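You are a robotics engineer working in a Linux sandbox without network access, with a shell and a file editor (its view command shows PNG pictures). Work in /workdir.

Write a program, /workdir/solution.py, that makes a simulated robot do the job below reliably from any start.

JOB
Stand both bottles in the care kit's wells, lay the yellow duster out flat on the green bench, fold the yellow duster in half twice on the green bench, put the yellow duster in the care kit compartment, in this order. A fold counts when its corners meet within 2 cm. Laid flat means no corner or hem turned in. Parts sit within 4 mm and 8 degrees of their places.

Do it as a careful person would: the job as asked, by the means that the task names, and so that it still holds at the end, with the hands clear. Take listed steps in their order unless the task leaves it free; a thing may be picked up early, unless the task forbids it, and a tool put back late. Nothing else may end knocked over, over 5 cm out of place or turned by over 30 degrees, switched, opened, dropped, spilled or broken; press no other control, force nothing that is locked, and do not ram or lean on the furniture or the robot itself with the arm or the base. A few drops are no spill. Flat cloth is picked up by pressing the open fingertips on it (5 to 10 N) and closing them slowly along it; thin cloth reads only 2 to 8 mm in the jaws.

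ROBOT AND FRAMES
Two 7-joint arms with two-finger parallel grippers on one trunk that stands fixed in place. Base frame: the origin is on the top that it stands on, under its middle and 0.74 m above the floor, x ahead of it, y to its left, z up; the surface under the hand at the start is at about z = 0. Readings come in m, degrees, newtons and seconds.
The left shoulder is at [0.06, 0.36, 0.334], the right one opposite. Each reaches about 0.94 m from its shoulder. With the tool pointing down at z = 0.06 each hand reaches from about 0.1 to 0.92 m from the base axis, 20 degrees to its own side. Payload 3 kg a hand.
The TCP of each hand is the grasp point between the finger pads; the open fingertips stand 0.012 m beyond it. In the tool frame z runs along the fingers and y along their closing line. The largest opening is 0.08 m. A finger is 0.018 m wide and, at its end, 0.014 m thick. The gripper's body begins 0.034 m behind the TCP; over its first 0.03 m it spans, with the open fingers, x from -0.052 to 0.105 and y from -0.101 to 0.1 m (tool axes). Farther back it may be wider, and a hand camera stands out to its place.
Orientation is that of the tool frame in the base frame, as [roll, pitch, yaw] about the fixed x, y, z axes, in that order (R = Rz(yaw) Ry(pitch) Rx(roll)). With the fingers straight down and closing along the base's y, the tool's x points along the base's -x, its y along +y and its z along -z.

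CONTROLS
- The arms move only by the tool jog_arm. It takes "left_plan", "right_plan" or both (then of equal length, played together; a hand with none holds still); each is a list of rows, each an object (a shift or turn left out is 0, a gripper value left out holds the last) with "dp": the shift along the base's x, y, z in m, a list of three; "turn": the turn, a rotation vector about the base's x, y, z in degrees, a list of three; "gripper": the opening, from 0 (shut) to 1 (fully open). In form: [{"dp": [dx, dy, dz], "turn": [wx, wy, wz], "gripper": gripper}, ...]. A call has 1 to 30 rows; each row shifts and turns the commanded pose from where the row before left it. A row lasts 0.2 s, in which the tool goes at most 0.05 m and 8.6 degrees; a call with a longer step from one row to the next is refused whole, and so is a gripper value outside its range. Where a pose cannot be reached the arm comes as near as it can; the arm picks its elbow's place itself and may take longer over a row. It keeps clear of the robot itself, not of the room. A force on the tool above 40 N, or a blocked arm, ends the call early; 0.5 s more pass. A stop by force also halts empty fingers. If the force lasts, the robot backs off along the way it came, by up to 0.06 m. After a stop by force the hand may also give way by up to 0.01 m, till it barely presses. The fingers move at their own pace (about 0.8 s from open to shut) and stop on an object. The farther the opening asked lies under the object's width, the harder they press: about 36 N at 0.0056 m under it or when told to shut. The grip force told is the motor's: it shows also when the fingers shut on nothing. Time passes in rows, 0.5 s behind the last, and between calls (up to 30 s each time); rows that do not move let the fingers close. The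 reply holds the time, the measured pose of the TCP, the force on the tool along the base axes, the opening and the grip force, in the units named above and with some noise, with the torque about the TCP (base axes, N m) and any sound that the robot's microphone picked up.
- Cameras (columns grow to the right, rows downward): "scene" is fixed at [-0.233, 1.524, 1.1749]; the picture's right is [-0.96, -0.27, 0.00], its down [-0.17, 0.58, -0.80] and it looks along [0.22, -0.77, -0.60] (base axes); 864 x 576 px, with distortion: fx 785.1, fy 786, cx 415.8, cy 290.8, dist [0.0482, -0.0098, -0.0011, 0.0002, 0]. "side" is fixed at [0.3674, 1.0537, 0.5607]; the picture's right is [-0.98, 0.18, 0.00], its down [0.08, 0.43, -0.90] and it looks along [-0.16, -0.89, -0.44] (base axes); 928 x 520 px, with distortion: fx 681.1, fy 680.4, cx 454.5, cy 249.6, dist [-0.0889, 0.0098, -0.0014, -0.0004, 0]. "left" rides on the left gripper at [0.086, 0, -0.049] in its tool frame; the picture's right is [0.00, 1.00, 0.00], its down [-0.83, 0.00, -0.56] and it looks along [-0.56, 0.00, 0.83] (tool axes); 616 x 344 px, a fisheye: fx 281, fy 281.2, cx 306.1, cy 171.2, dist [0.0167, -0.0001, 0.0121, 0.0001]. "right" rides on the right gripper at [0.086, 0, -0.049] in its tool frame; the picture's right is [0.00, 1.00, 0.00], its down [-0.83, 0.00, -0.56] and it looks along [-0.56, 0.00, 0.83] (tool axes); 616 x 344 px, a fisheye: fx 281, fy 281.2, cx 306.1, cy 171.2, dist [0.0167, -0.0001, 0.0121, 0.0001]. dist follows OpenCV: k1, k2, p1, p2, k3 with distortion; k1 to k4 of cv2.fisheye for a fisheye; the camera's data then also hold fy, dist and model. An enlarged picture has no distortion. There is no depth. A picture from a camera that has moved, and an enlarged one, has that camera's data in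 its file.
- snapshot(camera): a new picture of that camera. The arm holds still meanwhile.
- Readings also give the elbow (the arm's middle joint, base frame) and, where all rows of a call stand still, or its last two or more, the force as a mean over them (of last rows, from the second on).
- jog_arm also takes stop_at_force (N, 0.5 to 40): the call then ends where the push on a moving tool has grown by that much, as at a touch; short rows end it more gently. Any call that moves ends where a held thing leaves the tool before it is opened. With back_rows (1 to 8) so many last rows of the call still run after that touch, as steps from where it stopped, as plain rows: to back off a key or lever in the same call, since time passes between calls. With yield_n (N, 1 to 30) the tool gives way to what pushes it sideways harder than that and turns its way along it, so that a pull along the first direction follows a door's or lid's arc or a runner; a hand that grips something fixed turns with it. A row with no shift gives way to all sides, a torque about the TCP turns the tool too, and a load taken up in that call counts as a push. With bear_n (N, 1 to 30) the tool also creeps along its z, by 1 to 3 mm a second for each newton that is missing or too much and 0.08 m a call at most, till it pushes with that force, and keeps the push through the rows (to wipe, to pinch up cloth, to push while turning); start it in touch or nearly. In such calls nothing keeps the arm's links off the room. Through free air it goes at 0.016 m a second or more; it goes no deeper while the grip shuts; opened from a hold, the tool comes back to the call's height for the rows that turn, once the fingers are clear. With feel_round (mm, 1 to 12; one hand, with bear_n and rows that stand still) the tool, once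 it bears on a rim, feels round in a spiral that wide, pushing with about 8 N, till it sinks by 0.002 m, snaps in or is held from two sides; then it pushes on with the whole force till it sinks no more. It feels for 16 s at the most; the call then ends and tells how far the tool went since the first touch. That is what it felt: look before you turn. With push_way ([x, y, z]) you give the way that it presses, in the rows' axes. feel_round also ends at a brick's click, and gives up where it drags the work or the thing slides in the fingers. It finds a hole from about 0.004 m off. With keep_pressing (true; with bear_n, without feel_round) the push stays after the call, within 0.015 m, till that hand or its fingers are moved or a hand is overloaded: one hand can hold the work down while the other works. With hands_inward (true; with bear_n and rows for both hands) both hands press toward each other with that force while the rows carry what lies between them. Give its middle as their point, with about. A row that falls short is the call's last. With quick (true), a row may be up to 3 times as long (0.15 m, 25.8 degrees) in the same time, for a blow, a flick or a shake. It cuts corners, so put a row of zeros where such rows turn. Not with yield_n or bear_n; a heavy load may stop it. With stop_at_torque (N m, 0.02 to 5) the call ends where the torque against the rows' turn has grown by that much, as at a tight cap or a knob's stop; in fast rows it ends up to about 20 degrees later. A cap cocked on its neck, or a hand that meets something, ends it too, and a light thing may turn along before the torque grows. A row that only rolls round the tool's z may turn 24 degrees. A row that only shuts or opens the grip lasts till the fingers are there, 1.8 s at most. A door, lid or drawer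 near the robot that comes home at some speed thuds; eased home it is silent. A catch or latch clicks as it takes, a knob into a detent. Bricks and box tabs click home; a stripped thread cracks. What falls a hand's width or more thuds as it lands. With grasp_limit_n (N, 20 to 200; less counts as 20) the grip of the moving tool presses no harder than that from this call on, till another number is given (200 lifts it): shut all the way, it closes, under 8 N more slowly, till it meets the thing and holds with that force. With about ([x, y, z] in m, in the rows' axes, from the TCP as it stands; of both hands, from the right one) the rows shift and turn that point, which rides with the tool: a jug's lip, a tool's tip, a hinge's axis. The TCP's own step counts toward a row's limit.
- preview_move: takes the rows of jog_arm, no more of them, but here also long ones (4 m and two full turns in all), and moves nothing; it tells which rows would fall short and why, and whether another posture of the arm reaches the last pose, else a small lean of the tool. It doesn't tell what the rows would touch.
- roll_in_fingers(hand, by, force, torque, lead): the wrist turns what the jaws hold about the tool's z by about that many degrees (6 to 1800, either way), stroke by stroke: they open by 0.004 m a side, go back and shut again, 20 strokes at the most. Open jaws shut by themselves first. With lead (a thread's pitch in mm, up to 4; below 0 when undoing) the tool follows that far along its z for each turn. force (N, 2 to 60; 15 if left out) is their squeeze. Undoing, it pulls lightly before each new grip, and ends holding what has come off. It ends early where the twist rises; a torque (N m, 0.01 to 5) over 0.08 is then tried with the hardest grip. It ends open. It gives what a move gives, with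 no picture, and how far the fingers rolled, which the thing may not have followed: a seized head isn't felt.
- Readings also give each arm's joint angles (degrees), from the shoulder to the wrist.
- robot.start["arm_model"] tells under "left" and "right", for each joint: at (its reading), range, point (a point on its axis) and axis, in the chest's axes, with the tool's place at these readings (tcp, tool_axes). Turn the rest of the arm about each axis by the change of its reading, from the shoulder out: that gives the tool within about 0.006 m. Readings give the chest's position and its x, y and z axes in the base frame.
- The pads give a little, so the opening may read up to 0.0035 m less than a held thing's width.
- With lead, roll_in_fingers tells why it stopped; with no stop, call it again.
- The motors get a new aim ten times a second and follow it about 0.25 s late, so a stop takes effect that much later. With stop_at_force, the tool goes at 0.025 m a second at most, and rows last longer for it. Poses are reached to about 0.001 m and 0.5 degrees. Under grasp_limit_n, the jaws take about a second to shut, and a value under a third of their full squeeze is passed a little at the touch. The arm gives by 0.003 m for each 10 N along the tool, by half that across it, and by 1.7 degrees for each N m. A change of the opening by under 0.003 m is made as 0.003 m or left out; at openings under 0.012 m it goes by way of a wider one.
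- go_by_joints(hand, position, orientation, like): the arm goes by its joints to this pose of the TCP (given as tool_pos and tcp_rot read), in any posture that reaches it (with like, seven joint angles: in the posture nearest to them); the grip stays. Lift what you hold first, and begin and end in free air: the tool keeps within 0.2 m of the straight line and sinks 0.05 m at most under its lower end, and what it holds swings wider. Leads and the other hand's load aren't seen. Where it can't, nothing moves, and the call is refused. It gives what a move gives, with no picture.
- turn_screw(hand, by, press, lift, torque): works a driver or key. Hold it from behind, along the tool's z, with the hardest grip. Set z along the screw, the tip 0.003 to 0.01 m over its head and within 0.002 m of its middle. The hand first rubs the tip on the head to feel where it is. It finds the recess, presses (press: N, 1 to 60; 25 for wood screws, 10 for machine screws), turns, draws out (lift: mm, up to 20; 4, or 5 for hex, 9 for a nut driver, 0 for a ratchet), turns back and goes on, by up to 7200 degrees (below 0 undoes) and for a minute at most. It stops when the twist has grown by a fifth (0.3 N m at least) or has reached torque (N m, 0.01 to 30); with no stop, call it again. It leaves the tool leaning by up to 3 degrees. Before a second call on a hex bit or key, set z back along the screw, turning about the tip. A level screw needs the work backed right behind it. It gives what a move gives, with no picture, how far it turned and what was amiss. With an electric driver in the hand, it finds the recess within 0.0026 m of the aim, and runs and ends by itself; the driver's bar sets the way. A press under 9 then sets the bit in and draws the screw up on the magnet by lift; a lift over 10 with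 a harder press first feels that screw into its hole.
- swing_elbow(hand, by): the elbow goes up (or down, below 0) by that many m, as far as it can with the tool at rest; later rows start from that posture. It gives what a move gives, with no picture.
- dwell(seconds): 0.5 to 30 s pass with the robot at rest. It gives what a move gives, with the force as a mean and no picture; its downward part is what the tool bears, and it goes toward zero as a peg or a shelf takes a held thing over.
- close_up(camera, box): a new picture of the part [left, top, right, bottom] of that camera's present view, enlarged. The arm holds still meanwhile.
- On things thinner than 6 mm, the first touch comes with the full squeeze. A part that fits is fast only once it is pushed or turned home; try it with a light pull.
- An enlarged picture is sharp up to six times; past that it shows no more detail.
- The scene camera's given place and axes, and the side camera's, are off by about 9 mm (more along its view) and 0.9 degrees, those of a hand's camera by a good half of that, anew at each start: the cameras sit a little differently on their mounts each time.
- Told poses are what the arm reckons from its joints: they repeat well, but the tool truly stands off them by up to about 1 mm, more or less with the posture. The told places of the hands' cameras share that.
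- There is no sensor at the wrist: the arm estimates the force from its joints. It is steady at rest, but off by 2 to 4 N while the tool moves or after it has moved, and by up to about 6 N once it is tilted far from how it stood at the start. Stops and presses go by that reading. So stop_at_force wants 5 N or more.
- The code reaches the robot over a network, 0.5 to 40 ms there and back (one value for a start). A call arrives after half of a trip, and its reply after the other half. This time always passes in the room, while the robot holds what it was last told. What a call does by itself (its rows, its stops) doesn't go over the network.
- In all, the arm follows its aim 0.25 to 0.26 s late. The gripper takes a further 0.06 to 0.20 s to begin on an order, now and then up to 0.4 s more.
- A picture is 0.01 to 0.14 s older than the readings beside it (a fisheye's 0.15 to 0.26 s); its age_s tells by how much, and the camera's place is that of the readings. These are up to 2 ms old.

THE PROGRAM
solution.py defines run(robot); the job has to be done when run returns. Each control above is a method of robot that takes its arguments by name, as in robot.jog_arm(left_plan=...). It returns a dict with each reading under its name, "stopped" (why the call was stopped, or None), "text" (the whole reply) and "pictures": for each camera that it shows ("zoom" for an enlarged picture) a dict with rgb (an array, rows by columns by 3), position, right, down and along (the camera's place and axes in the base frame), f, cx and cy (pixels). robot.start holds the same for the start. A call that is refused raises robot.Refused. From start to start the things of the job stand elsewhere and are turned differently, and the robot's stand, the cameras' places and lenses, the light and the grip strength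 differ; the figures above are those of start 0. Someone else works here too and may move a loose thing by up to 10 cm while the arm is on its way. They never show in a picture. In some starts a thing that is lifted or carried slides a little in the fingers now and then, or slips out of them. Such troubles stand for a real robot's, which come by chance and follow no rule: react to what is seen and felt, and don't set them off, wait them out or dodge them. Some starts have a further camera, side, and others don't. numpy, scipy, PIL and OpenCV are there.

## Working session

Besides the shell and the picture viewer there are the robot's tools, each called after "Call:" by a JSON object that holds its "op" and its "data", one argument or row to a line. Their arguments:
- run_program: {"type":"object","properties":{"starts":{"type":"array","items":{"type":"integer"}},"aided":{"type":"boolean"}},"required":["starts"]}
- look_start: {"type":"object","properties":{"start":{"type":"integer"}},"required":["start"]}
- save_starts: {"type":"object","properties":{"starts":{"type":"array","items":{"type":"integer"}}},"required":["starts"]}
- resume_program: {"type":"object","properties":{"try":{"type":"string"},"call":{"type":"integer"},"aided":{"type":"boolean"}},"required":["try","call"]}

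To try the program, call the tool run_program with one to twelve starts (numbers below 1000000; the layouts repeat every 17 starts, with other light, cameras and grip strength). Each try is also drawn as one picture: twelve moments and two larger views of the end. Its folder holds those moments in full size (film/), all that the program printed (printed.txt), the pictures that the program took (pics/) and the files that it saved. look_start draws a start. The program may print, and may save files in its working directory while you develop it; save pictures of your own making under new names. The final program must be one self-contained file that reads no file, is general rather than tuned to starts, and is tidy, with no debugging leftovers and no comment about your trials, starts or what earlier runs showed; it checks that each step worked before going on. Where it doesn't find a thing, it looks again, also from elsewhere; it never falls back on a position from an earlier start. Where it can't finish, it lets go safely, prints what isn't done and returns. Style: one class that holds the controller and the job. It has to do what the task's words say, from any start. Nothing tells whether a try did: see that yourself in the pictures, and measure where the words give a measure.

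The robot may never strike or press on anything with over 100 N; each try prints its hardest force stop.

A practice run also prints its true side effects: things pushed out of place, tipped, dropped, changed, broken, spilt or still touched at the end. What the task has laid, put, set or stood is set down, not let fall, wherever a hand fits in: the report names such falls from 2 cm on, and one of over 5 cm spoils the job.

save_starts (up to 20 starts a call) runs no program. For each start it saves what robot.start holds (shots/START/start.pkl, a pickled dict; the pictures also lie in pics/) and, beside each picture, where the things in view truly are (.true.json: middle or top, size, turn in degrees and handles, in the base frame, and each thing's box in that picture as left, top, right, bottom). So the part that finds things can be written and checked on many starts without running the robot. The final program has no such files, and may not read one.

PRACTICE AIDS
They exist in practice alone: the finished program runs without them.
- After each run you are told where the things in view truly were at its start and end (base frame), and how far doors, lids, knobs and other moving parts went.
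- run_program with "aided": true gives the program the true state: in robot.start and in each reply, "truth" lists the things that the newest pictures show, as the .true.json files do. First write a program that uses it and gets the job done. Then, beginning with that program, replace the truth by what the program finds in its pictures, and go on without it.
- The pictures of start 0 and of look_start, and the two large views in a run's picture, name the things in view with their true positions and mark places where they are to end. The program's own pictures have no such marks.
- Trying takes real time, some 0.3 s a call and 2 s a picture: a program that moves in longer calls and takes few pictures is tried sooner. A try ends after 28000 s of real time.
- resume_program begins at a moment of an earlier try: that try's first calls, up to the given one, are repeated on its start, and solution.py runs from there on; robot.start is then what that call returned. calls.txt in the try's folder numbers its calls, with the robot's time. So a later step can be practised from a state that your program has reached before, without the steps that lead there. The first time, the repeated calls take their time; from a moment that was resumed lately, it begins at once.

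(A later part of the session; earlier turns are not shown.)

```bash
cd /workdir; cat src/30_seeing* src/40_bottles*
```

```text
    # ------------------------------------------------------------------ seeing

    def picture(self, hand, target=None, width=360):
        """An enlarged view, so many pixels of the hand's camera wide, around a point if one is given."""
        camera = self.robot.start['pictures'][hand]
        size = np.array(camera['rgb'].shape[1::-1])
        middle = size * [0.5, 0.39]
        if target is not None:
            pose = self.measured(hand)
            rotation = rotation_of(pose)
            middle = pixels_of(dict(camera, place=pose[:3] + rotation.apply(CAMERA_MOUNT),
                                    axes=rotation.apply(CAMERA_AXES).T), target)
        middle = np.clip(middle, [width / 2, 40], size - [width / 2, 40])
        half = np.minimum(width / 2, np.minimum(middle, size - middle))
        box = [int(value) for value in (*(middle - half), *(middle + half))]
        view = self.robot.close_up(camera=hand, box=box)['pictures']['zoom']
        view = self.placed(dict(view, hand=hand), self.camera_error[hand])
        self.add_colours(view)
        self.hide_fingers(view)
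        return view

    @staticmethod
    def placed(view, error):
        """The view with its camera's place and axes corrected by the mounting error."""
        axes = np.array([view['right'], view['down'], view['along']], float).T
        return dict(view, place=np.array(view['position']) + axes @ error[:3],
                    axes=axes @ Rotation.from_rotvec(error[3:]).as_matrix())

    def add_colours(self, view):
        """Adds log redness, blueness and brightness, each measured against the green bench."""
        red, green, blue = np.moveaxis(np.log(blurred(view['rgb'], 0.8) + 4), 2, 0)
        colours = np.dstack([red - green, blue - green, green])
        lit = colours[::3, ::3].reshape(-1, 3)
        lit = lit[(lit[:, 2] > np.log(35)) & (lit[:, 1] < 0.05)]
        known = self.bench_colour.get(view['hand'])
        limit = np.percentile(lit[:, 0], 5) + 0.12 if known is None else known[0] + 0.12
        bench = lit[lit[:, 0] < limit]
        if known is None or len(bench) > 3000:
            self.bench_colour[view['hand']] = np.median(bench, axis=0)
        view['red'], view['blue'], view['light'] = np.moveaxis(colours - self.bench_colour[view['hand']], 2, 0)
        view['bench'] = (view['red'] < 0.14) & (np.abs(view['blue']) < 0.17) & (view['light'] > -1.2)
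        view['yellow'] = (view['blue'] < -0.33) & (view['red'] > 0.15)
        smooth = blurred(view['rgb'], 0.8) / np.exp(self.bench_colour[view['hand']][2])
        view['smooth'] = np.dstack([smooth, np.ones(smooth.shape[:2])]).astype(np.float32)

    def hide_fingers(self, view):
        """Marks the part of a view that the hand's own fingers may cover."""
        pose = self.measured(view['hand'])
        half = self.state[view['hand'] + '_opening'] / 2
        hidden = np.zeros(view['bench'].shape, np.uint8)
        for side in (-1, 1):
            corners = grid([-0.012, 0.012], side * (half + np.array([-0.002, 0.018])), [-0.04, 0.014])
            corners[:, 1] += side * 0.012 * (corners[:, 2] < 0) * (np.abs(corners[:, 1]) > half + 0.01)
            pixels = pixels_of(view, pose[:3] + rotation_of(pose).apply(corners))
            cv2.fillConvexPoly(hidden, cv2.convexHull(np.clip(pixels, -5000, 5000).astype(np.int32)), 1)
        view['hidden'] = hidden > 0
        view['smooth'][view['hidden'], 3] = 0

    def calibrate(self, views):
        """Finds how the hand cameras truly sit, so that the bench's grain agrees between views."""
        patch, search = 36, 12
        grains = []
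        for view in views:
            grain = top_view(view, blurred(view['light'], 0.8), MAP_ORIGIN, MAP_SHAPE, MAP_CELL)
            bench = top_view(view, view['bench'], MAP_ORIGIN, MAP_SHAPE, MAP_CELL) > 0.99
            bench = cv2.erode(bench.astype(np.uint8), disc(4)).astype(np.float32)
            grain = (grain - blurred(grain * bench, 3.5) / np.maximum(blurred(bench, 3.5), 1e-3)) * bench
            grains.append((np.clip(grain, -0.04, 0.04), cv2.blur(bench, (patch, patch), anchor=(0, 0)) > 0.85))
        matches = []
        for a, b in itertools.combinations(range(len(views)), 2):
            pairs = []
            for row, column in np.argwhere((grains[a][1] & grains[b][1])[::14, ::14]) * 14:
                around = grains[b][0][max(row - search, 0):row + patch + search,
                                      max(column - search, 0):column + patch + search]
                if around.shape != (patch + 2 * search,) * 2:
                    continue
                scores = cv2.matchTemplate(around, grains[a][0][row:row + patch, column:column + patch],
                                           cv2.TM_CCOEFF_NORMED)
                peak = peak_of(scores)
                if peak is not None and scores.max() > 0.33:
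                    middle = np.array([row, column]) + (patch - 1) / 2
                    pairs.append([middle, middle + peak - search])
            if len(pairs) > 3:
                points = np.pad(MAP_ORIGIN + MAP_CELL * np.array(pairs), ((0, 0), (0, 0), (0, 1)))
                matches.append([(views[i], pixels_of(views[i], points[:, k])) for k, i in enumerate((a, b))])
        spread = np.tile([0.003] * 3 + [0.005] * 3, 2)

        def misfit(scaled):
            error = dict(zip(HANDS, (scaled * spread).reshape(2, 6)))
            gaps = [np.subtract(*(on_level(self.placed(view, error[view['hand']]), pixels, 0.0)
                                  for view, pixels in match)).ravel() for match in matches]
            return np.concatenate([*gaps, scaled * 0.001])

        scaled = np.zeros(12)
        for tolerance in (0.004, 0.001):
            scaled = least_squares(misfit, scaled, loss='cauchy', f_scale=tolerance, diff_step=1e-3).x
        self.camera_error = dict(zip(HANDS, (scaled * spread).reshape(2, 6)))
        return [self.placed(view, self.camera_error[view['hand']]) for view in views]

    def kit_outline(self, cell):
        """The kit and a margin around it, as a polygon on the map in cells of this size."""
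        outline = self.on_kit(SQUARE * (KIT_HALF + 0.02))
        return np.rint((outline - MAP_ORIGIN) / cell)[:, ::-1].astype(np.int32)

    def map_bench(self, views):
        """Adds the bench that these views show to the map of free room."""
        for view in views:
            seen = top_view(view, view['bench'], MAP_ORIGIN, MAP_SHAPE, MAP_CELL) > 0.5
            self.free |= cv2.morphologyEx(seen.astype(np.uint8), cv2.MORPH_OPEN, disc(3))
        for place, _ in self.bottles.values():
            cv2.circle(self.free, np.rint((place - MAP_ORIGIN) / MAP_CELL)[::-1].astype(int).tolist(), 25, 1, -1)
        self.free |= cv2.dilate(max((self.cloth_mask(view, MAP_CELL) for view in views), key=np.sum), disc(3))
        _, parts, stats, _ = cv2.connectedComponentsWithStats(self.free)
        bench = parts == 1 + np.argmax(stats[1:, cv2.CC_STAT_AREA])
        self.walls = (MAP_ORIGIN[0] + MAP_CELL * np.flatnonzero(bench.sum(axis=1) > 40)[-1] - 0.008,
                      MAP_ORIGIN[1] + MAP_CELL * np.flatnonzero(bench.sum(axis=0) > 40)[0] + 0.008)
        free = (bench & ~self.overhang).astype(np.uint8)
        if self.kit is not None:
            cv2.fillPoly(free, [self.kit_outline(MAP_CELL)], 1)
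        free = cv2.morphologyEx(free, cv2.MORPH_CLOSE, disc(4))
        self.room = cv2.distanceTransform(free, cv2.DIST_L2, 5) * MAP_CELL

    def map_overhangs(self, views):
        """Marks the brush's red handle, which juts out over bench that is seen to be free."""
        votes = sum(top_view(view, view['red'] > 0.66, MAP_ORIGIN, MAP_SHAPE, MAP_CELL, HANDLE_HEIGHT) for view in views)
        votes[:round((self.walls[0] - 0.13 - MAP_ORIGIN[0]) / MAP_CELL)] = 0
        self.overhang = cv2.dilate((votes > 2.5).astype(np.uint8), disc(2)) > 0

    def cloth_mask(self, view, cell):
        """The duster's silhouette on the map, in cells of this size."""
        shape = np.rint(np.array(MAP_SHAPE) * MAP_CELL / cell).astype(int)
        yellow = top_view(view, view['yellow'], MAP_ORIGIN, shape, cell, 0.002) > 0.5
        bench = top_view(view, view['bench'], MAP_ORIGIN, shape, cell, 0.002) > 0.5
        if self.kit is not None:
            bench = cv2.fillPoly(bench.astype(np.uint8), [self.kit_outline(cell)], 1)
        count, parts, stats, _ = cv2.connectedComponentsWithStats(yellow.astype(np.uint8))
        mask = np.zeros(shape, np.uint8)
        for part in 1 + np.argsort(-stats[1:, cv2.CC_STAT_AREA])[:min(count - 1, 4)]:
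            piece = (parts == part).astype(np.uint8)
            rim = cv2.dilate(piece, disc(round(0.01 / cell))) > cv2.dilate(piece, disc(round(0.004 / cell)))
            if piece.sum() * cell ** 2 > 0.004 and bench[rim].mean() > 0.4:
                outlines, _ = cv2.findContours(piece, cv2.RETR_EXTERNAL, cv2.CHAIN_APPROX_NONE)
                return cv2.drawContours(mask, outlines, -1, 1, -1)
        return mask

    def find_kit(self, views):
        """The kit's (x, y, yaw) from its red floor and its outline, or None."""
        floor = np.max([top_view(view, (view['red'] > 0.66) & (view['blue'] > -0.02), MAP_ORIGIN, MAP_SHAPE,
                                 MAP_CELL, KIT_FLOOR) for view in views], axis=0) > 0.5
        floor = cv2.morphologyEx(floor.astype(np.uint8), cv2.MORPH_OPEN, disc(17))
        outlines, _ = cv2.findContours(floor, cv2.RETR_EXTERNAL, cv2.CHAIN_APPROX_NONE)
        if not outlines:
            return None
        middle, size, angle = cv2.minAreaRect(max(outlines, key=cv2.contourArea))
        if not all(0.16 < side * MAP_CELL < 0.23 for side in size):
            return None
        middle = MAP_ORIGIN + MAP_CELL * np.array(middle[::-1])
        block = grid(np.linspace(0.115, 0.155, 4), np.linspace(-0.09, 0.09, 12))

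        def wood(yaw):
            points = raised(middle + turned(block, yaw), KIT_TOP)
            return sum(sampled(view, ((view['red'] > 0.28) & (view['light'] < 0.3)).astype(np.float32), points).sum()
                       for view in views)

        yaw = max(-angle + np.arange(0, 360, 90), key=wood)
        views = sorted(views, key=lambda view: np.linalg.norm(view['place'][:2] - middle))[:4]
        return self.fit_kit(views, [*(middle - turned(COMPARTMENT_MIDDLE, yaw)), wrapped(yaw)], 0.003)[0]

    @staticmethod
    def fit_kit(views, start, step):
        """Moves the kit's model onto the edges in these views."""
        ring = np.array([heading(angle) for angle in range(0, 360, 15)])
        outlines = []
        for view in views:
            camera = turned(view['place'][:2] - start[:2], -start[2])
            points = [raised(bottle['well'] + ring * (bottle['radius'] + 0.001), KIT_TOP) for bottle in BOTTLES.values()]
            normals = [ring, ring]
            for normal in np.array([[1, 0], [0, 1], [-1, 0], [0, -1]]):
                line = (normal + np.outer(np.linspace(-0.9, 0.9, 16), across(normal))) * KIT_HALF
                points.append(raised(line, KIT_TOP if camera @ normal < np.abs(normal) @ KIT_HALF else 0.0))
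                normals.append(np.tile(normal, (16, 1)))
            outlines.append((np.concatenate(points), raised(turned(np.concatenate(normals), start[2]), 0.0)))

        def score(candidates, gap):
            total = 0
            for view, (points, normals) in zip(views, outlines):
                places = np.array([kit[:2] + turned(points[:, :2], kit[2]) for kit in candidates])
                total = total + edge_strength(view, raised(places, points[:, 2]), normals, gap)
            return total / len(views)

        return climbed(score, start, (step, step, step * 400))

    @staticmethod
    def bottle_likeness(view, bottle, places, floor):
        """How well (0 to 1) the colours in a view fit this bottle standing at each place."""
        neutral = (view['red'] > 0.05) & (view['red'] < 0.45) & (view['blue'] > -0.12) & ~view['hidden']
        toward = view['place'][:2] - places
        toward /= np.linalg.norm(toward, axis=1, keepdims=True) + 1e-9

        def mean_of(image, radius, z, angles):
            points = np.stack([places + radius * turned(toward, angle) for angle in angles], axis=1)
            return sampled(view, image.astype(np.float32), raised(points, floor + z)).mean(axis=1)

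        cap = (0.006, bottle['height'] - 0.002, range(0, 360, 60))
        shoulder = (0.7 * bottle['radius'] + 0.3 * CAP_RADIUS, bottle['height'] - CAP_HEIGHT - 0.7 * SHOULDER_HEIGHT,
                    range(-75, 76, 30))
        likeness = mean_of(neutral, *cap) * mean_of(neutral if bottle['white'] else view['yellow'], *shoulder)
        cap_light = mean_of(view['light'], *cap)
        if not bottle['white']:
            return likeness * (cap_light < 0.4)
        return (likeness * mean_of(view['light'] > 0.15, *shoulder)
                * np.clip((mean_of(view['light'], *shoulder) - cap_light) / 0.4, 0, 1))

    def find_bottle(self, views, name, near=None, floor=0.0):
        """Where this bottle stands, or None; near limits the search to the reach of a nudge."""
        bottle = BOTTLES[name]
        if near is None:
            places = grid(np.arange(0.1, self.walls[0], 0.003), np.arange(self.walls[1], 0.15, 0.003))
        else:
            places = near + grid(*[np.arange(-0.13, 0.13, 0.002)] * 2)
        likeness = np.array([self.bottle_likeness(view, bottle, places, floor) for view in views])
        best = np.argmax(likeness.sum(axis=0))
        witnesses = [view for view, like in zip(views, likeness[:, best]) if like > 0.5]
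        if len(witnesses) < min(2, len(views)):
            return None
        return self.fit_bottle(witnesses, bottle, places[best], floor)[0]

    @staticmethod
    def fit_bottle(views, bottle, start, floor):
        """Moves a standing bottle's model onto the edges in these views."""
        outlines = []
        top, radius = bottle['height'], bottle['radius']
        for view in views:
            toward = view['place'][:2] - start
            points, normals = [], []
            for size, low, high in ((radius, 0.03, top - CAP_HEIGHT - SHOULDER_HEIGHT), (CAP_RADIUS, top - CAP_HEIGHT, top)):
                tangent = np.degrees(np.arccos(min(size / np.linalg.norm(toward), 1)))
                for side, z in itertools.product((-1, 1), np.linspace(low, high, 10)):
                    normals.append(heading(bearing(toward) + side * tangent))
                    points.append([*(size * normals[-1]), floor + z])
            for size, z, facing in ((CAP_RADIUS, top - 0.0005, 180), (CAP_RADIUS, top - CAP_HEIGHT, 0),
                                    (radius, bottle['label'][1], 0)):
                for angle in np.linspace(-70, 70, 14):
                    normals.append(heading(bearing(toward) + facing + angle))
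                    points.append([*(size * normals[-1]), floor + z])
            outlines.append((np.array(points), raised(normals, 0.0)))

        def score(candidates, gap):
            return np.mean([edge_strength(view, raised(candidates, 0.0)[:, None] + points, normals, gap)
                            for view, (points, normals) in zip(views, outlines)], axis=0)

        return climbed(score, start, (0.0015, 0.0015))

    def survey(self):
        """Looks over the bench from several poses with both hands, calibrates, and finds the things."""
        views = []
        for x, y, z, yaw, pitch, roll in ((0.42, 0.33, 0.4, 0, 15, 0), (0.45, 0.22, 0.33, -65, 25, 0),
                                          (0.4, 0.36, 0.3, 35, 5, 0), (0.44, 0.2, 0.36, 0, 18, 12)):
            self.move({hand: pose_of((x, side * y), z, side * yaw, pitch, side * roll) for hand, side in SIDE.items()},
                      {'rows': 1})
            views += [self.picture(hand) for hand in HANDS]
        views = self.calibrate(views)
        self.map_bench(views)
        self.map_overhangs(views)
        self.kit = self.find_kit(views)
        for name in BOTTLES:
            place = self.find_bottle(views, name)
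            if place is not None:
                self.bottles[name] = (place, 0.0)
        self.map_bench(views)

    def look_at(self, hand, target, distance=0.3, yaw=None, width=300):
        """Takes a picture of a point from about that far, from a pose that is free and close by."""
        options = grid(np.arange(-180, 181, 15), [5, 15, 26, 36, 46], [-20, 0, 20], [distance, distance * 1.12])
        poses = np.column_stack([np.zeros((len(options), 3)), options[:, :3], np.full(len(options), FULL_OPENING)])
        sight = np.array([-np.sin(np.radians(28)), 0, np.cos(np.radians(28))])
        poses[:, :3] = target - rotation_of(poses).apply(CAMERA_MOUNT + options[:, 3:] * sight)
        aside = {OTHER[hand]: self.resting(OTHER[hand])}
        cost = (np.abs(poses[:, 3] - (self.aim[hand][3] if yaw is None else yaw)) / (90 if yaw is None else 30)
                + np.hypot(poses[:, 4] - 26, poses[:, 5]) / 20 + options[:, 3] / distance
                + 300 * np.maximum(0.012 - self.pair_margins({hand: poses, **aside}), 0))
        self.travel({hand: poses[np.argmin(cost)]})
        return self.picture(hand, target, width)

    def check_kit(self):
        """Looks at the kit again, since it may have been moved."""
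        view = self.look_at(RIGHT, raised(self.kit[:2], KIT_TOP), 0.4, None, 340)
        kit = self.find_kit([view])
        log('RES kit again', None if kit is None else kit - self.kit, self.fit_kit([view], self.kit, 0.002))

    # ------------------------------------------------------------------ bottles

    def plan_bottle(self, name):
        """The hand, and its poses at the bottle's cap and in the well, for carrying it upright."""
        bottle, (place, floor) = BOTTLES[name], self.bottles[name]
        well, grip = self.on_kit(bottle['well']), bottle['height'] - 0.004
        others, self.bottles = self.bottles, {key: spot for key, spot in self.bottles.items() if key != name}
        yaws, plans = np.arange(-180.0, 181.0, 10.0), []
        for hand, pitch in itertools.product(HANDS, range(-40, 65, 10)):
            picks = np.array([pose_of(place, floor + grip, yaw, pitch, opening=0.06) for yaw in yaws])
            drops = np.array([pose_of(well, KIT_FLOOR + grip, yaw, pitch, opening=0.04) for yaw in yaws])
            lacks = [np.maximum(0.011 - np.min([self.margins(hand, stage) for stage in (
                poses, changed(poses, z=poses[0, 2] + 0.04), drawn_back(poses, 0.05))], axis=0), 0)
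                for poses in (picks, drops)]
            cost = (300 * np.add.outer(*lacks) + np.abs(np.subtract.outer(yaws, yaws)) / 150
                    + np.abs(yaws - self.aim[hand][3])[:, None] / 200 + abs(pitch) / (40 if pitch > 0 else 25)
                    + (1.5 if hand == LEFT else 0))
            pick, drop = np.unravel_index(np.argmin(cost), cost.shape)
            plans.append((cost.min(), hand, picks[pick], drops[drop]))
        self.bottles = others
        return min(plans, key=lambda plan: plan[0])[1:]

    def take_bottle(self, name):
        """Grips the bottle by its cap. Returns the hand and its pose in the well, or None."""
        hand, pick, drop = self.plan_bottle(name)
        if not self.travel({hand: changed(drawn_back(pick, 0.05), opening=FULL_OPENING)}):
            return None
        place, floor = self.bottles.pop(name)
        seen = self.find_bottle([self.picture(hand, pick[:3] - [0, 0, 0.03], 260)], name, place, floor)
        if seen is None:
            return None
        if np.linalg.norm(seen - place) > 0.015:
            self.bottles[name] = (seen, floor)
            return None
        pick = changed(pick, xy=seen)
        if self.move({hand: drawn_back(pick, 0.035)}, {hand: pick, 'step': 0.02}, {'rows': 1}):
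            self.move({hand: changed(pick, opening=0.03)}, {hand: changed(pick, opening=0.0)}, {'rows': 1})
        if self.holds_cap(hand):
            return hand, drop
        self.let_go(hand, 0.06)
        return None

    def holds_cap(self, hand):
        return abs(self.state[hand + '_opening'] - 2 * CAP_RADIUS) < 0.005 and self.aim[hand][6] == 0

    def let_go(self, hand, opening):
        """Opens the jaws where they are and draws the hand back."""
        self.load.pop(hand, None)
        pose = changed(self.aim[hand], opening=opening)
        self.move({hand: pose}, {hand: drawn_back(pose, 0.05), 'step': 0.025}, {'rows': 1})

    def set_in_well(self, hand, name, drop):
        """Carries the held bottle low to its well and eases it in."""
        bottle, seated = BOTTLES[name], drop[2]
        self.load[hand] = np.array([[0, 0, -depth, bottle['radius']]
                                    for depth in (0.03, 0.055, bottle['height'] - bottle['radius'] - 0.006)])
        over = changed(drop, z=seated + KIT_TOP - KIT_FLOOR + 0.008, opening=0.0)
        aside = changed(over, xy=over[:2] + (0.035 + 0.0004 * max(over[4], 0)) * heading(over[3]))
        if self.margins(hand, aside)[0] < 0:
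            aside = over
        if not self.carry(hand, aside):
            raise Trouble('the ' + name + ' did not get to its well')
        view = self.picture(hand, raised(over[:2], KIT_TOP), 320)
        self.kit, score = self.fit_kit([view], self.kit, 0.001)
        log('kit', self.kit, score, 'aside', aside[:2] - over[:2])
        over = changed(over, xy=self.on_kit(bottle['well']))
        self.move({hand: over}, {'rows': 1})
        self.move({hand: changed(over, z=seated - 0.002)}, step=0.005, stop_at_force=6)
        log('RES first', name, self.aim[hand][2] - seated, over)
        if self.aim[hand][2] > seated + 0.012:
            self.move({hand: self.aim[hand], 'rows': 2}, bear_n=10, feel_round=4, push_way=[0, 0, -1])
            log('RES felt', name, self.aim[hand][2] - seated, self.aim[hand][:2] - over[:2])

    def look_for_bottle(self, name, near):
        """Looks for a bottle from above where it last was, then from elsewhere."""
        views = []
        for target, yaw in ((near, None), (near, 60), (self.kit[:2], 0), ((0.42, -0.15), 0)):
            views.append(self.look_at(RIGHT, raised(target, 0.05), 0.33, yaw, 360))
            place = self.find_bottle(views[-2:], name, near if len(views) < 3 else None)
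            if place is not None:
                self.bottles[name] = (place, 0.0)
                return
        raise Trouble('the ' + name + ' is not to be seen standing')

    def stow_bottle(self, name):
        """Stands a bottle in its well, and sees that it stands there."""
        bottle, last = BOTTLES[name], np.array([0.45, -0.3])
        for _ in range(6):
            if name not in self.bottles:
                self.look_for_bottle(name, last)
            last = self.bottles[name][0]
            held = self.take_bottle(name)
            if not held:
                continue
            hand, drop = held
            try:
                self.set_in_well(hand, name, drop)
            except Trouble:
                if self.holds_cap(hand):
                    raise
            last = self.aim[hand][:2]
            self.let_go(hand, 0.04)
            well = self.on_kit(bottle['well'])
            if np.linalg.norm(last - well) < 0.02:
                view = self.picture(hand, raised(well, 0.07), 260)
                place = self.find_bottle([view], name, well, KIT_FLOOR)
                log('RES check', name, None if place is None else place - well)
                if place is not None and np.linalg.norm(place - well) < 0.007:
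                    self.bottles[name] = (well, KIT_FLOOR)
                    return
        raise Trouble('the ' + name + ' is not in its well')
```

```bash
cd /workdir; sed -n 48,122p src/20_motion.py; cat src/50_duster* src/90_job*
```

```text
                for d in shift.values()))
            for row in range(1, rows + 1):
                track.append({hand: changed(begin[hand] + shift[hand] * row / rows,
                                            opening=begin[hand][6] + shift[hand][6]) for hand in hands})
        while len(track) > 1:
            part = track[:31]
            if self.play(part, options):
                track = track[len(part) - 1:]
            elif options or 'left the tool' not in str(self.state['stopped']) or not all(map(self.holds_cloth, hands)):
                return False
            else:
                done = np.argmin([sum(np.linalg.norm((stop[hand] - self.aim[hand])[:3]) for hand in hands) for stop in part])
                track = [{hand: self.aim[hand] for hand in hands}] + track[done + 1:]
                if len(track) > 1:
                    track.insert(1, {hand: (track[0][hand] + track[1][hand]) / 2 for hand in hands})
        return True

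    @staticmethod
    def rows_along(poses):
        """The rows of a plan that leads from each pose to the next."""
        return [{'dp': (after - before)[:3].tolist(),
                 'turn': (rotation_of(after) * rotation_of(before).inv()).as_rotvec(degrees=True).tolist(),
                 'gripper': float(np.clip(after[6] / FULL_OPENING, 0, 1))} for before, after in zip(poses, poses[1:])]

    def play(self, track, options):
        """One call of jog_arm along a track of poses."""
        plans = {hand + '_plan': self.rows_along([stop[hand] for stop in track]) for hand in track[0]}
        self.state = self.robot.jog_arm(**plans, **options)
        arrived = not self.state['stopped']
        for hand, goal in track[-1].items():
            self.aim[hand] = goal
            off = self.measured(hand) - goal
            if 'bear_n' not in options:
                arrived = arrived and np.linalg.norm(off[:3]) < 0.012 and np.linalg.norm(off[3:6]) < 5
        for hand, goal in track[-1].items():
            if not arrived or 'bear_n' in options:
                self.aim[hand] = self.measured(hand)
        return arrived

    def margins(self, hand, poses):
        """How far (m) each pose is from the arm's limits and from touching the room; below 0 is bad."""
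        poses = np.atleast_2d(poses)
        balls, slack, _ = arm_balls(hand, poses)
        if hand in self.load:
            balls = np.concatenate([balls, self.load[hand] + np.pad(poses[:, None, :3], ((0, 0), (0, 0), (0, 1)))], axis=1)
        return np.minimum(slack, self.clearance(hand, balls))

    def clearance(self, hand, balls):
        """How far each set of an arm's balls is from the robot's trunk, the walls and the things on the bench."""
        x, y, z, radius = np.moveaxis(balls, 2, 0)
        gaps = [ball_gap(balls[:, :14], MAST_BALLS), (z - radius)[:, 2:].min(axis=1) + 0.006]
        for owner in HANDS:
            gaps.append(ball_gap(balls[:, :14 if owner == hand else 20], BASE_BALLS + [*shoulder_of(owner), 0]))
        if self.room is not None:
            front, right = self.walls
            gaps.append((np.minimum(front - x - np.where(z > 0.2, 0.025, 0.0), y - right) - radius).min(axis=1))
            cells = np.clip(np.rint((balls[..., :2] - MAP_ORIGIN) / MAP_CELL).astype(int), 0, np.array(MAP_SHAPE) - 1)
            above = np.maximum(z - CLUTTER_HEIGHT, 0)
            gaps.append((np.hypot(self.room[cells[..., 0], cells[..., 1]], above) - radius).min(axis=1))
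        if self.kit is not None:
            local = np.abs(turned(balls[..., :2] - self.kit[:2], -self.kit[2]))
            outside = np.linalg.norm(np.maximum(local - KIT_HALF, 0), axis=-1)
            clear = np.hypot(outside, np.maximum(z - KIT_TOP, 0)) - radius
            inside = np.abs(turned(balls[:, :2, :2] - self.on_kit(COMPARTMENT_MIDDLE), -self.kit[2]))
            clear[:, :2] = np.maximum(clear[:, :2], (COMPARTMENT_HALF - inside).min(axis=-1) - radius[:, :2])
            gaps.append(clear.min(axis=1) + 0.004)
        for name, (place, floor) in self.bottles.items():
            outside = np.maximum(np.linalg.norm(balls[..., :2] - place, axis=-1) - BOTTLES[name]['radius'], 0)
            gaps.append((np.hypot(outside, np.maximum(z - floor - BOTTLES[name]['height'], 0)) - radius).min(axis=1))
        return np.min(gaps, axis=0)

    def pair_margins(self, poses):
        """The margins of both arms at {hand: poses}, which includes the gap between them."""
        poses = {hand: np.atleast_2d(poses.get(hand, self.aim[hand])) for hand in HANDS}
        gap = ball_gap(*(arm_balls(hand, poses[hand])[0] for hand in HANDS)) - 0.005

    # ------------------------------------------------------------------ seeing the duster

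    def see_duster(self):
        """The duster's outline as seen from above; looks again, also from elsewhere, if it isn't seen whole."""
        targets = [self.duster_place, self.duster_place, (0.38, 0.3), (0.38, -0.1), self.kit[:2], (0.3, 0.1)]
        for attempt in range(8):
            target = np.array(targets[attempt % len(targets)])
            hand = LEFT if target[1] > -0.08 else RIGHT
            view = self.look_at(hand, raised(target, 0.0), 0.46 + 0.03 * min(attempt, 2), 0, 310 + 16 * min(attempt, 2))
            mask = self.cloth_mask(view, 0.001)
            if not mask.any():
                continue
            outline = max(cv2.findContours(mask, cv2.RETR_EXTERNAL, cv2.CHAIN_APPROX_NONE)[0], key=len)
            outline = MAP_ORIGIN + 0.001 * outline[:, 0, ::-1]
            self.duster_place = middle = (outline.min(axis=0) + outline.max(axis=0)) / 2
            beyond = outline + 0.006 * (outline - middle) / np.linalg.norm(outline - middle, axis=1, keepdims=True)
            if sampled(view, view['smooth'], raised(beyond, 0.0))[:, 3].min() > 0.5:
                self.map_bench([view])
                self.duster = self.described(view, outline)
                return self.duster
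            targets.insert(attempt + 1, middle)
        raise Trouble('the duster is not to be seen')

    @staticmethod
    def described(view, outline):
        """Area, middle and convex corners of an outline, which runs anticlockwise with points 2 mm apart."""
        area = cv2.contourArea(outline.astype(np.float32), True)
        outline = outline if area > 0 else outline[::-1]
        outline = np.mean([np.roll(outline, shift, axis=0) for shift in (-1, 0, 1)], axis=0)
        length = np.cumsum(np.linalg.norm(outline - np.roll(outline, 1, axis=0), axis=1))
        steps = np.arange(0, length[-1], 0.002)
        outline = np.column_stack([np.interp(steps, length, column, period=length[-1]) for column in outline.T])
        count = len(outline)
        before, after = (np.roll(outline, shift, axis=0) - outline for shift in (8, -8))
        angles = (np.degrees(np.arctan2(*before.T[::-1]) - np.arctan2(*after.T[::-1]))) % 360
        corners = []
        for index in np.flatnonzero((angles < 135) & (angles <= np.min(
                [np.roll(angles, shift) for shift in range(-7, 8)], axis=0))):
            lines, runs = [], []
            for way in (1, -1):
                points = outline[(index + way * np.arange(3, count // 2)) % count]
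                run = 8
                while run < min(len(points), 160):
                    off = (points[:run] - points[0]) @ across(unit(points[run] - points[0]))
                    bend = unit(points[run] - points[run - 5]) @ unit(points[run - 5] - points[max(run - 25, 0)])
                    if np.abs(off).max() > 0.002 + 0.00008 * run or bend < 0.8:
                        break
                    run += 1
                near = points[:int(np.clip(run - 3, 6, 25))]
                direction = np.linalg.svd(near - near.mean(axis=0))[2][0]
                lines.append((near.mean(axis=0), direction * np.sign(direction @ (near[-1] - near[0]))))
                runs.append(points[max(run - 3, 0)])
            (first, along), (second, back) = lines
            angle = (bearing(back) - bearing(along)) % 360
            point = outline[index]
            if 30 < angle < 150:
                point = first + along * ((second - first) @ across(back)) / (along @ across(back))
            blunt = np.linalg.norm(outline - point, axis=1).min()
            corners.append(dict(tip=outline[index], point=point if blunt < 0.012 else outline[index], blunt=blunt,
                                angle=angle, sides=(along, back), ends=runs,
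                                inward=unit(unit(before[index]) + unit(after[index]))))
        shading = np.linalg.norm(blurred(view['smooth'][..., :3], 0.5) - blurred(view['smooth'][..., :3], 2.5), axis=2)
        view['shading'] = (shading / np.linalg.norm(view['smooth'][..., :3], axis=2).clip(0.05)).astype(np.float32)
        for corner in corners:
            patch = corner['point'] + grid(*[np.arange(0.007, 0.06, 0.001)] * 2) @ np.array(corner['sides'])
            corner['rough'] = np.percentile(sampled(view, view['shading'], raised(patch, 0.002)), 97)
            corner['runs'] = [np.linalg.norm(end - corner['point']) for end in corner['ends']]
        frame = cv2.boxPoints(cv2.minAreaRect(outline.astype(np.float32))).astype(float)
        frame = frame if cv2.contourArea(frame.astype(np.float32), True) > 0 else frame[::-1]
        size = np.sort(np.linalg.norm(frame[:2] - frame[1:3], axis=1))
        quad = []
        for point, before, after in zip(frame, np.roll(frame, 1, axis=0), np.roll(frame, -1, axis=0)):
            sides = unit(np.array([before, after]) - point)
            local = (outline - point) @ sides.T
            bands = [local[(np.abs(local[:, 1 - axis] - 0.035) < 0.02) & (local[:, axis] < 0.04), axis] for axis in (0, 1)]
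            quad.append(point + np.array([np.median(band) if len(band) else 0.04 for band in bands]) @ sides)
        missing = np.linalg.norm(outline[:, None] - quad, axis=2).min(axis=0)
        return dict(outline=outline, missing=missing, quad=np.array(quad), area=abs(area) / DUSTER ** 2, corners=corners, view=view, frame=frame, size=size,
                    fill=abs(area) / size.prod(), middle=frame.mean(axis=0))

    @staticmethod
    def shading_at(duster, points):
        return sampled(duster['view'], duster['view']['shading'], raised(points, 0.002))

    # ------------------------------------------------------------------ the job

    def stow_duster(self):
        """Lays the duster flat, folds it twice and puts it away; begins anew where a step has come out badly."""
        for _ in range(10):
            try:
                crease = self.fold_once(self.lay_flat())
                strip = self.see_duster()
                if self.is_folded(strip, 1):
                    forward = self.fold_again(strip, crease)
                    packet = self.see_duster()
                    if self.is_folded(packet, 2) and self.put_away(packet, crease - forward):
                        return
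            except Trouble as trouble:
                print('beginning anew:', trouble)
                log('RES trouble', trouble)
                self.drop_cloth()
        raise Trouble('the duster is not folded and put away')
```

```bash
cd /workdir; cat src/60_cloth*
```

```text
    # ------------------------------------------------------------------ handling the duster

    def off_kit(self, points):
        """How far points on the bench are from the kit."""
        return np.linalg.norm(np.maximum(np.abs(turned(points - self.kit[:2], -self.kit[2])) - KIT_HALF, 0), axis=-1)

    def ground_room(self, points):
        """How far points on the bench are from anything that stands on it."""
        cells = np.clip(np.rint((points - MAP_ORIGIN) / MAP_CELL).astype(int), 0, np.array(MAP_SHAPE) - 1)
        return np.minimum(self.room[cells[..., 0], cells[..., 1]], self.off_kit(points))

    def place_for(self, size, wish):
        """The middle of a free patch of bench of this size (along x and y), as little beside the wished one as can be."""
        middles = grid([wish[0]], np.arange(-0.1, 0.3, 0.01))
        patch = grid(*(np.linspace(-length / 2, length / 2, 12) for length in size))
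        room = self.ground_room(middles[:, None] + patch).min(axis=1)
        return middles[np.argmin(np.linalg.norm(middles - wish, axis=1) + 5 * np.maximum(0.06 - room, 0))]

    def touch_height(self, pose):
        """The TCP's height when the fingertips touch the bare bench, or the kit's floor."""
        inside = np.all(np.abs(turned(pose[:2] - self.kit[:2], -self.kit[2])) < KIT_HALF)
        return 0.012 * np.cos(np.radians(pose[4])) + 0.007 * abs(np.sin(np.radians(pose[4]))) + KIT_FLOOR * inside

    def above(self, poses, height):
        """These poses with the fingertips at a height over the ground."""
        return {hand: changed(pose, z=self.touch_height(pose) + height) for hand, pose in poses.items()}

    def holds_cloth(self, hand):
        return self.aim[hand][6] < 0.01 and self.state[hand + '_opening'] > 0.0008

    def press(self, poses, clear, depth):
        """Lowers each hand from a clear height till it meets the cloth, and presses it in by depth."""
        self.move(self.above(poses, clear))
        near, floor = self.above(poses, min(clear, 0.008)), self.above(poses, 0.0003)
        for hand in poses:
            self.move({hand: near[hand], 'step': 0.005}, {hand: floor[hand], 'step': 0.002}, stop_at_force=7)
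        log('touch', {h: round(self.measured(h)[2] - self.touch_height(poses[h]), 4) for h in poses})
        pressed = {hand: changed(pose, z=max(self.measured(hand)[2] - depth, pose[2])) for hand, pose in floor.items()}
        self.move(pressed)
        return pressed

    def work_jaws(self, poses, inward, openings):
        """Takes pressed jaws through openings; the finger on the inward side, if there is one, stays in place."""
        self.move(*({hand: changed(pose, pose[:2] + np.multiply(inward, (pose[6] - opening) / 2), opening=opening)
                     for hand, pose in poses.items() for opening in [openings[hand][stage]]}
                    for stage in range(len(next(iter(openings.values()))))), {'rows': 2})

    def pinch(self, poses, clear, inward=(0.0, 0.0), readings=None, depth=0.0025):
        """Presses the open fingertips on the cloth and closes them. Returns whether all hands then hold cloth.

        A hand whose jaws read outside their range of readings wipes its pleat out and tries a wider or narrower one.
        """
        hands, readings = list(poses), dict(zip(poses, readings or [ANY_LAYERS] * 2))
        for attempt in range(3):
            pressed = self.press(poses, clear, depth)
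            self.pinch_width.update({hand: pose[6] for hand, pose in poses.items()})
            openings = {hand: [*np.linspace(pose[6], 0.013, 4), 0.0] for hand, pose in poses.items()}
            self.work_jaws(pressed, inward, {hand: stages[1:] for hand, stages in openings.items()})
            for _ in range(3):
                self.move({hand: changed(self.aim[hand], z=self.aim[hand][2] + 0.002, opening=0.0) for hand in poses
                           if self.state['stopped'] or self.state[hand + '_finger_force'] < 12}, {'rows': 3})
            log('RES pinch', attempt, {h: (self.state[h + '_opening'], self.state[h + '_finger_force'], poses[h][[0, 1, 3, 4, 6]]) for h in poses})
            lack = {hand: np.sign(np.clip(reading, *readings[hand]) - reading)
                    for hand in poses for reading in [self.state[hand + '_opening']]}
            poses = {hand: changed(pose, opening=min(pose[6] + 0.007 * lack[hand], FULL_OPENING))
                     for hand, pose in poses.items() if lack[hand]}
            if attempt == 2 or not poses:
                break
            self.work_jaws({hand: pressed[hand] for hand in poses}, inward, {hand: openings[hand][-2::-1] for hand in poses})
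            self.move(self.above({hand: self.aim[hand] for hand in poses}, clear))
        return all(map(self.holds_cloth, hands))

    def drop_cloth(self):
        """Lowers whatever cloth is held to the bench, opens the jaws and lifts the hands."""
        hands = [hand for hand in HANDS if self.aim[hand][6] == 0 or self.aim[hand][2] < 0.08]
        if hands:
            low, high = self.leaned({hand: [changed(self.aim[hand], z=z) for z in (0.024, TRAVEL_HEIGHT)] for hand in hands})
            self.move({hand: low[hand] for hand in hands if self.holds_cloth(hand) and self.aim[hand][2] > 0.04})
            opened = {hand: changed(self.aim[hand], opening=max(self.aim[hand][6], 0.04)) for hand in hands}
            self.move(opened, {'rows': 2}, {hand: changed(high[hand], opening=opened[hand][6]) for hand in hands})

    @staticmethod
    def carry_tracks(poses, turn, path, apart):
        """Tracks that lift the cloth at these poses, turn it, and take the middle of the hands along a path."""
        centre = np.mean([pose[:2] for pose in poses], axis=0)
        top = path[0][2]
        stops = [(centre + (path[0][:2] - centre) * share, z, share, None)
                 for share, z in ((0, 0.014), (0, 0.1), (0.33, 0.7 * top), (0.66, top), (1, top))]
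        stops += [(point[:2], point[2], 1, apart) for point in path[1:]]
        return [np.array([changed(pose, z=z, yaw=pose[3] + turn * share, xy=xy + turned(
            pose[:2] - centre if width is None else unit(pose[:2] - centre) * width / 2, turn * share))
            for xy, z, share, width in stops]) for pose in poses]

    @staticmethod
    def path_to(end, forward, stops):
        """The TCP's points at stops, each a distance short of the end and a height of the fingertips."""
        return [raised(end - forward * short, 0.012 + height) for short, height in stops]

    @staticmethod
    def glide(length, travel):
        """Stops on which cloth that hangs this long touches the bench on the move, and trails behind."""
        return [(travel, length + 0.05), (travel, length + 0.015), (travel - 0.09, length - 0.03), (0.33 * travel, 0.45 * length)]

    def stretched(self, legs, widest):
        """Draws the hands apart till the cloth is taut. Returns the legs with the hands that far apart."""
        line = self.aim[LEFT][:2] - self.aim[RIGHT][:2]
        wider = unit(line) * np.clip((widest - np.linalg.norm(line)) / 2, 0.003, 0.06)
        self.move({hand: changed(self.aim[hand], xy=self.aim[hand][:2] + SIDE[hand] * wider) for hand in HANDS},
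                  step=0.003, stop_at_force=6)
        apart = np.linalg.norm(self.aim[LEFT][:2] - self.aim[RIGHT][:2]) - 0.004
        log('RES stretch', round(np.linalg.norm(line), 3), round(apart, 3), self.state['left_wrist_force'], self.state['right_wrist_force'])
        return self.leaned({hand: [changed(leg[hand], xy=(leg[LEFT][:2] + leg[RIGHT][:2] + SIDE[hand] * apart * unit(line)) / 2)
                                   for leg in legs] for hand in HANDS})

    # ------------------------------------------------------------------ laying the duster flat

    @staticmethod
    def tip_spot(duster, tip):
        """A pinch across a tip of the outline: its pose, by how much its yaw may differ, and what the jaws may read."""
        outline = duster['outline']
        inward = unit(outline[np.linalg.norm(outline - tip, axis=1) < 0.05].mean(axis=0) - tip)
        return pose_of(tip + 0.018 * inward, 0.014, bearing(inward), opening=0.05), 35, ANY_LAYERS

    def corner_spot(self, point, along, inward, readings=ANY_LAYERS):
        """A pinch in a corner, for carrying the hem that runs along from it."""
        return pose_of(point + (self.inset + PINCH / 2) * inward + (FINGER_HALF + 0.001) * along, 0.014,
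                       bearing(inward) - 90, opening=PINCH), 0, readings

    def hang_out(self, spot):
        """Lifts the duster by one spot and trails it out along y, which brings a corner to its far end.

        Returns where the spot has come to lie, or None.
        """
        pose, play, _ = spot
        middle = self.place_for((0.16, 0.44), (0.4, 0.12))
        ends = [middle + 0.2 * forward for forward in np.array([[0, -1], [0, 1]])]
        paths = [self.path_to(end, unit(end - middle), self.glide(0.4, 0.5) + [(0.03, 0.05), (0, 0.012)]) for end in ends]
        ways = [(20 * np.maximum(0.1 - self.off_kit(path[0][:2]), 0), self.carry_tracks([pose], 0, path, None), [play])
                for path in paths]
        cost, index, legs = self.plan_tracks(ways)
        if cost > WORST_COST or not self.travel(legs[1]):
            return None
        self.note('hang', legs[0], cost)
        if self.pinch(legs[0], 0.03) and self.move(*shut(legs[1:])):
            self.duster_place = middle
        self.drop_cloth()
        return ends[index]

    def spread(self, spots, inward, what):
        """Lifts the duster by two spots, stretches it between the hands and trails it out along x.

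        For a hem, inward is the direction from it into the cloth. Returns whether it was tried.
        """
        poses, plays, readings = zip(*spots)
        line = poses[0][:2] - poses[1][:2]
        if inward is None:
            widest, ahead, stops = 0.39, 0.09, self.glide(0.2, 0.27) + [(0.02, 0.03), (0, 0.012)]
        else:
            widest, ahead = 0.285, 0.05 - self.inset
            stops = self.glide(DUSTER - PINCH - self.inset, 0.295 - self.inset)
            stops += [(-self.inset - 0.002, self.inset + 0.012), (0, 0.005)]
        apart = np.clip(widest, np.linalg.norm(line), np.linalg.norm(line) + 0.05)
        ways, courses = [], []
        for angle, side, shift in itertools.product((0, 180), (90, -90), (0, -0.035)):
            turn, forward = wrapped(angle + side - bearing(line)), heading(angle)
            if abs(turn) < 120 and (inward is None or turned(inward, turn) @ forward < 0):
                middle = self.place_for((0.24, apart + 0.02), (0.39 + 0.01 * forward[0] + shift, 0.02))
                path = self.path_to(middle + ahead * forward, forward, stops)
                ways.append((abs(turn) / 90 - 30 * shift, self.carry_tracks(poses, turn, path, apart), plays))
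                courses.append((middle, forward))
        cost, index, legs = self.plan_tracks(ways)
        log('  option', what, round(cost, 2), courses[index])
        if cost > WORST_COST or not self.travel(legs[1]):
            return False
        self.note(what, legs[0], cost)
        if self.pinch(legs[0], 0.012, readings=readings) and self.move(*shut(legs[1:5])):
            self.duster_place, forward = courses[index]
            legs = self.stretched(shut(legs[5:]), widest + 0.03)
            if self.move(*legs[:-1], {'rows': 1}, {**self.above(legs[-1], stops[-1][1]), 'step': 0.008}, step=0.035) and inward is not None:
                self.work_jaws(self.press(legs[-1], 0.005, 0.002), -forward,
                               {hand: np.linspace(0, self.pinch_width[hand] + 0.002, 4)[1:] for hand in HANDS})
        self.drop_cloth()
        return True

    def tug(self, duster, second):
        """Presses the fingertips on the most pleated hem, or on the one opposite, and draws it outward.

        Returns whether it was tried.
        """
        hems = [np.roll(duster['quad'], -index, axis=0) for index in range(4)]
        depths = np.array([np.linalg.norm(hem[2:].mean(axis=0) - hem[:2].mean(axis=0)) for hem in hems])
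        shares = grid(np.linspace(0.05, 0.95, 30), np.linspace(0.04, 0.4, 90))
        pleats = [np.mean(self.shading_at(duster, hem[0] + shares @ (hem[[1, 3]] - hem[0])) ** 2) for hem in hems]
        index = (np.argmax(pleats * np.exp(-depths / 0.006)) + 2 * second) % 4
        along = unit(hems[index][1] - hems[index][0])
        outward, way = -across(along), max(depths.max(), DUSTER) - depths[index] + 0.035
        tracks = [np.array([pose_of(corner + 0.04 * side * along + (gone - 0.008) * outward, 0.014, bearing(outward), opening=0.05)
                            for gone in (0, way)]) for corner, side in zip(hems[index], (1, -1))]
        cost, _, legs = self.plan_tracks([(0, tracks, [0, 0])], STEADY)
        log('  option tug', round(cost, 2), depths, np.array(pleats) * 1e4, way)
        if cost > 3 * WORST_COST or not self.travel(self.above(legs[0], 0.04)):
            return False
        self.note('tug', legs[0], cost)
        pressed = self.press(legs[0], 0.01, 0.0012)
        self.move({hand: changed(pose, z=pressed[hand][2]) for hand, pose in legs[1].items()}, {'rows': 1}, step=0.015)
        self.drop_cloth()
        return True

    @staticmethod
    def merit(corner):
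        """How much (up to 1) a corner of the outline looks like one of the duster's own, lying smooth."""
        return (1 - abs(corner['angle'] - 90) / 40 - corner['blunt'] / 0.012 - corner['rough'] / 0.08
                - max(0, 0.05 - min(corner['runs'])) / 0.05)

    def hem_options(self, duster):
        """(merit, two spots, direction into the cloth) of the hems by which the duster can be lifted."""
        options, outline = [], duster['outline']
        layers = ONE_LAYER if duster['area'] < 0.72 else ANY_LAYERS
        for corner, side in itertools.product(duster['corners'], (0, 1)):
            merit = self.merit(corner if duster['area'] > 0.72 else dict(corner, rough=corner['rough'] / 3, blunt=corner['blunt'] / 2))
            if merit < 0 or corner['runs'][side] < 0.1:
                continue
            along = unit(corner['ends'][side] - corner['point'])
            inward = across(along) * (1, -1)[side]
            offsets = outline - corner['point']
            reach = np.where(np.abs(offsets @ inward) < 0.025 + 0.12 * offsets @ along, offsets @ along, 0)
            end, length = outline[np.argmax(reach)], reach.max()
            if not 0.22 < length < 0.335:
                continue
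            spot = self.corner_spot(corner['point'], along, corner['sides'][1 - side], layers)
            mate = min(duster['corners'], key=lambda other: np.linalg.norm(other['point'] - end))
            if np.linalg.norm(mate['point'] - end) < 0.03 and self.merit(mate) > 0 and length > 0.27:
                options.append((1 + merit + self.merit(mate),
                                [spot, self.corner_spot(mate['point'], -along, mate['sides'][side], layers)], inward, 'corners'))
            else:
                options.append((merit - abs(length - 0.29) / 0.1, [spot, self.tip_spot(duster, end)], inward, 'hem'))
        if duster['area'] > 0.72:
            nearest = [outline[np.argmin(np.linalg.norm(outline - point, axis=1))] for point in duster['frame']]
            missing = np.linalg.norm(nearest - duster['frame'], axis=1)
            for one, other in ((0, 1), (1, 2), (2, 3), (3, 0)):
                along = unit(duster['frame'][other] - duster['frame'][one])
                spots = [self.corner_spot(nearest[index], way * along, across(along)) for index, way in ((one, 1), (other, -1))]
                options.append((1.1 - (missing[one] + missing[other]) / 0.05, spots, across(along), 'frame'))
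        return options

    def is_flat(self, duster):
        """Whether the outline is a full square with four sharp corners."""
        log('flat?', duster['size'], round(duster['fill'], 3), duster['missing'])
        return (duster['size'][0] > 0.28 and np.ptp(duster['size']) < 0.012 and duster['fill'] > 0.945
                and duster['missing'].max() < 0.008)

    def lay_flat(self):
        """Lifts the duster and trails it out, by ever better spots, till it lies flat.

        Hung by any spot it shows a corner, hung by that the opposite one, and spread by both a hem.
        """
        best, stalled, hangs, tugs, held = 0.0, 0, 0, 0, np.array([0.4, -0.5])
        for _ in range(60):
            duster = self.see_duster()
            if self.is_flat(duster):
                return duster
            if duster['area'] > 0.68 and duster['fill'] > 0.84 and duster['missing'].max() < 0.011 and tugs < 2:
                tugs += 1
                if self.tug(duster, tugs == 2 and duster['area'] < best + 0.02):
                    best = duster['area']
                    continue
            tugs = 0
            self.inset = self.chance.choice([0.012, 0.028]); log('RES inset', self.inset)
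            best, stalled = (duster['area'], 0) if duster['area'] > min(best + 0.04, 0.8) else (best, stalled + 1)
            outline = duster['outline'][::2]
            apart = np.linalg.norm(outline[:, None] - outline, axis=2)
            tips = [self.tip_spot(duster, outline[index]) for index in np.unravel_index(np.argmax(apart), apart.shape)]
            options = sorted(self.hem_options(duster), key=lambda option: self.chance.normal(-option[0], 0.1))[:4]
            if hangs and apart.max() > 0.365 - 0.02 * hangs:
                options.append((0, tips, None, 'tips'))
            if stalled < 3 and any(self.spread(*option[1:]) for option in options):
                hangs = 0
                continue
            tips.sort(key=lambda spot: -np.linalg.norm(spot[0][:2] - held))
            spots = [self.tip_spot(duster, point) for point in self.chance.choice(outline, 6)]
            ends = (self.hang_out(spot) for spot in (tips if hangs < 4 else []) + spots)
            held = next((end for end in ends if end is not None), held)
            best, hangs = 0.0, hangs % 4 + 1
        raise Trouble('the duster does not lie flat')
```

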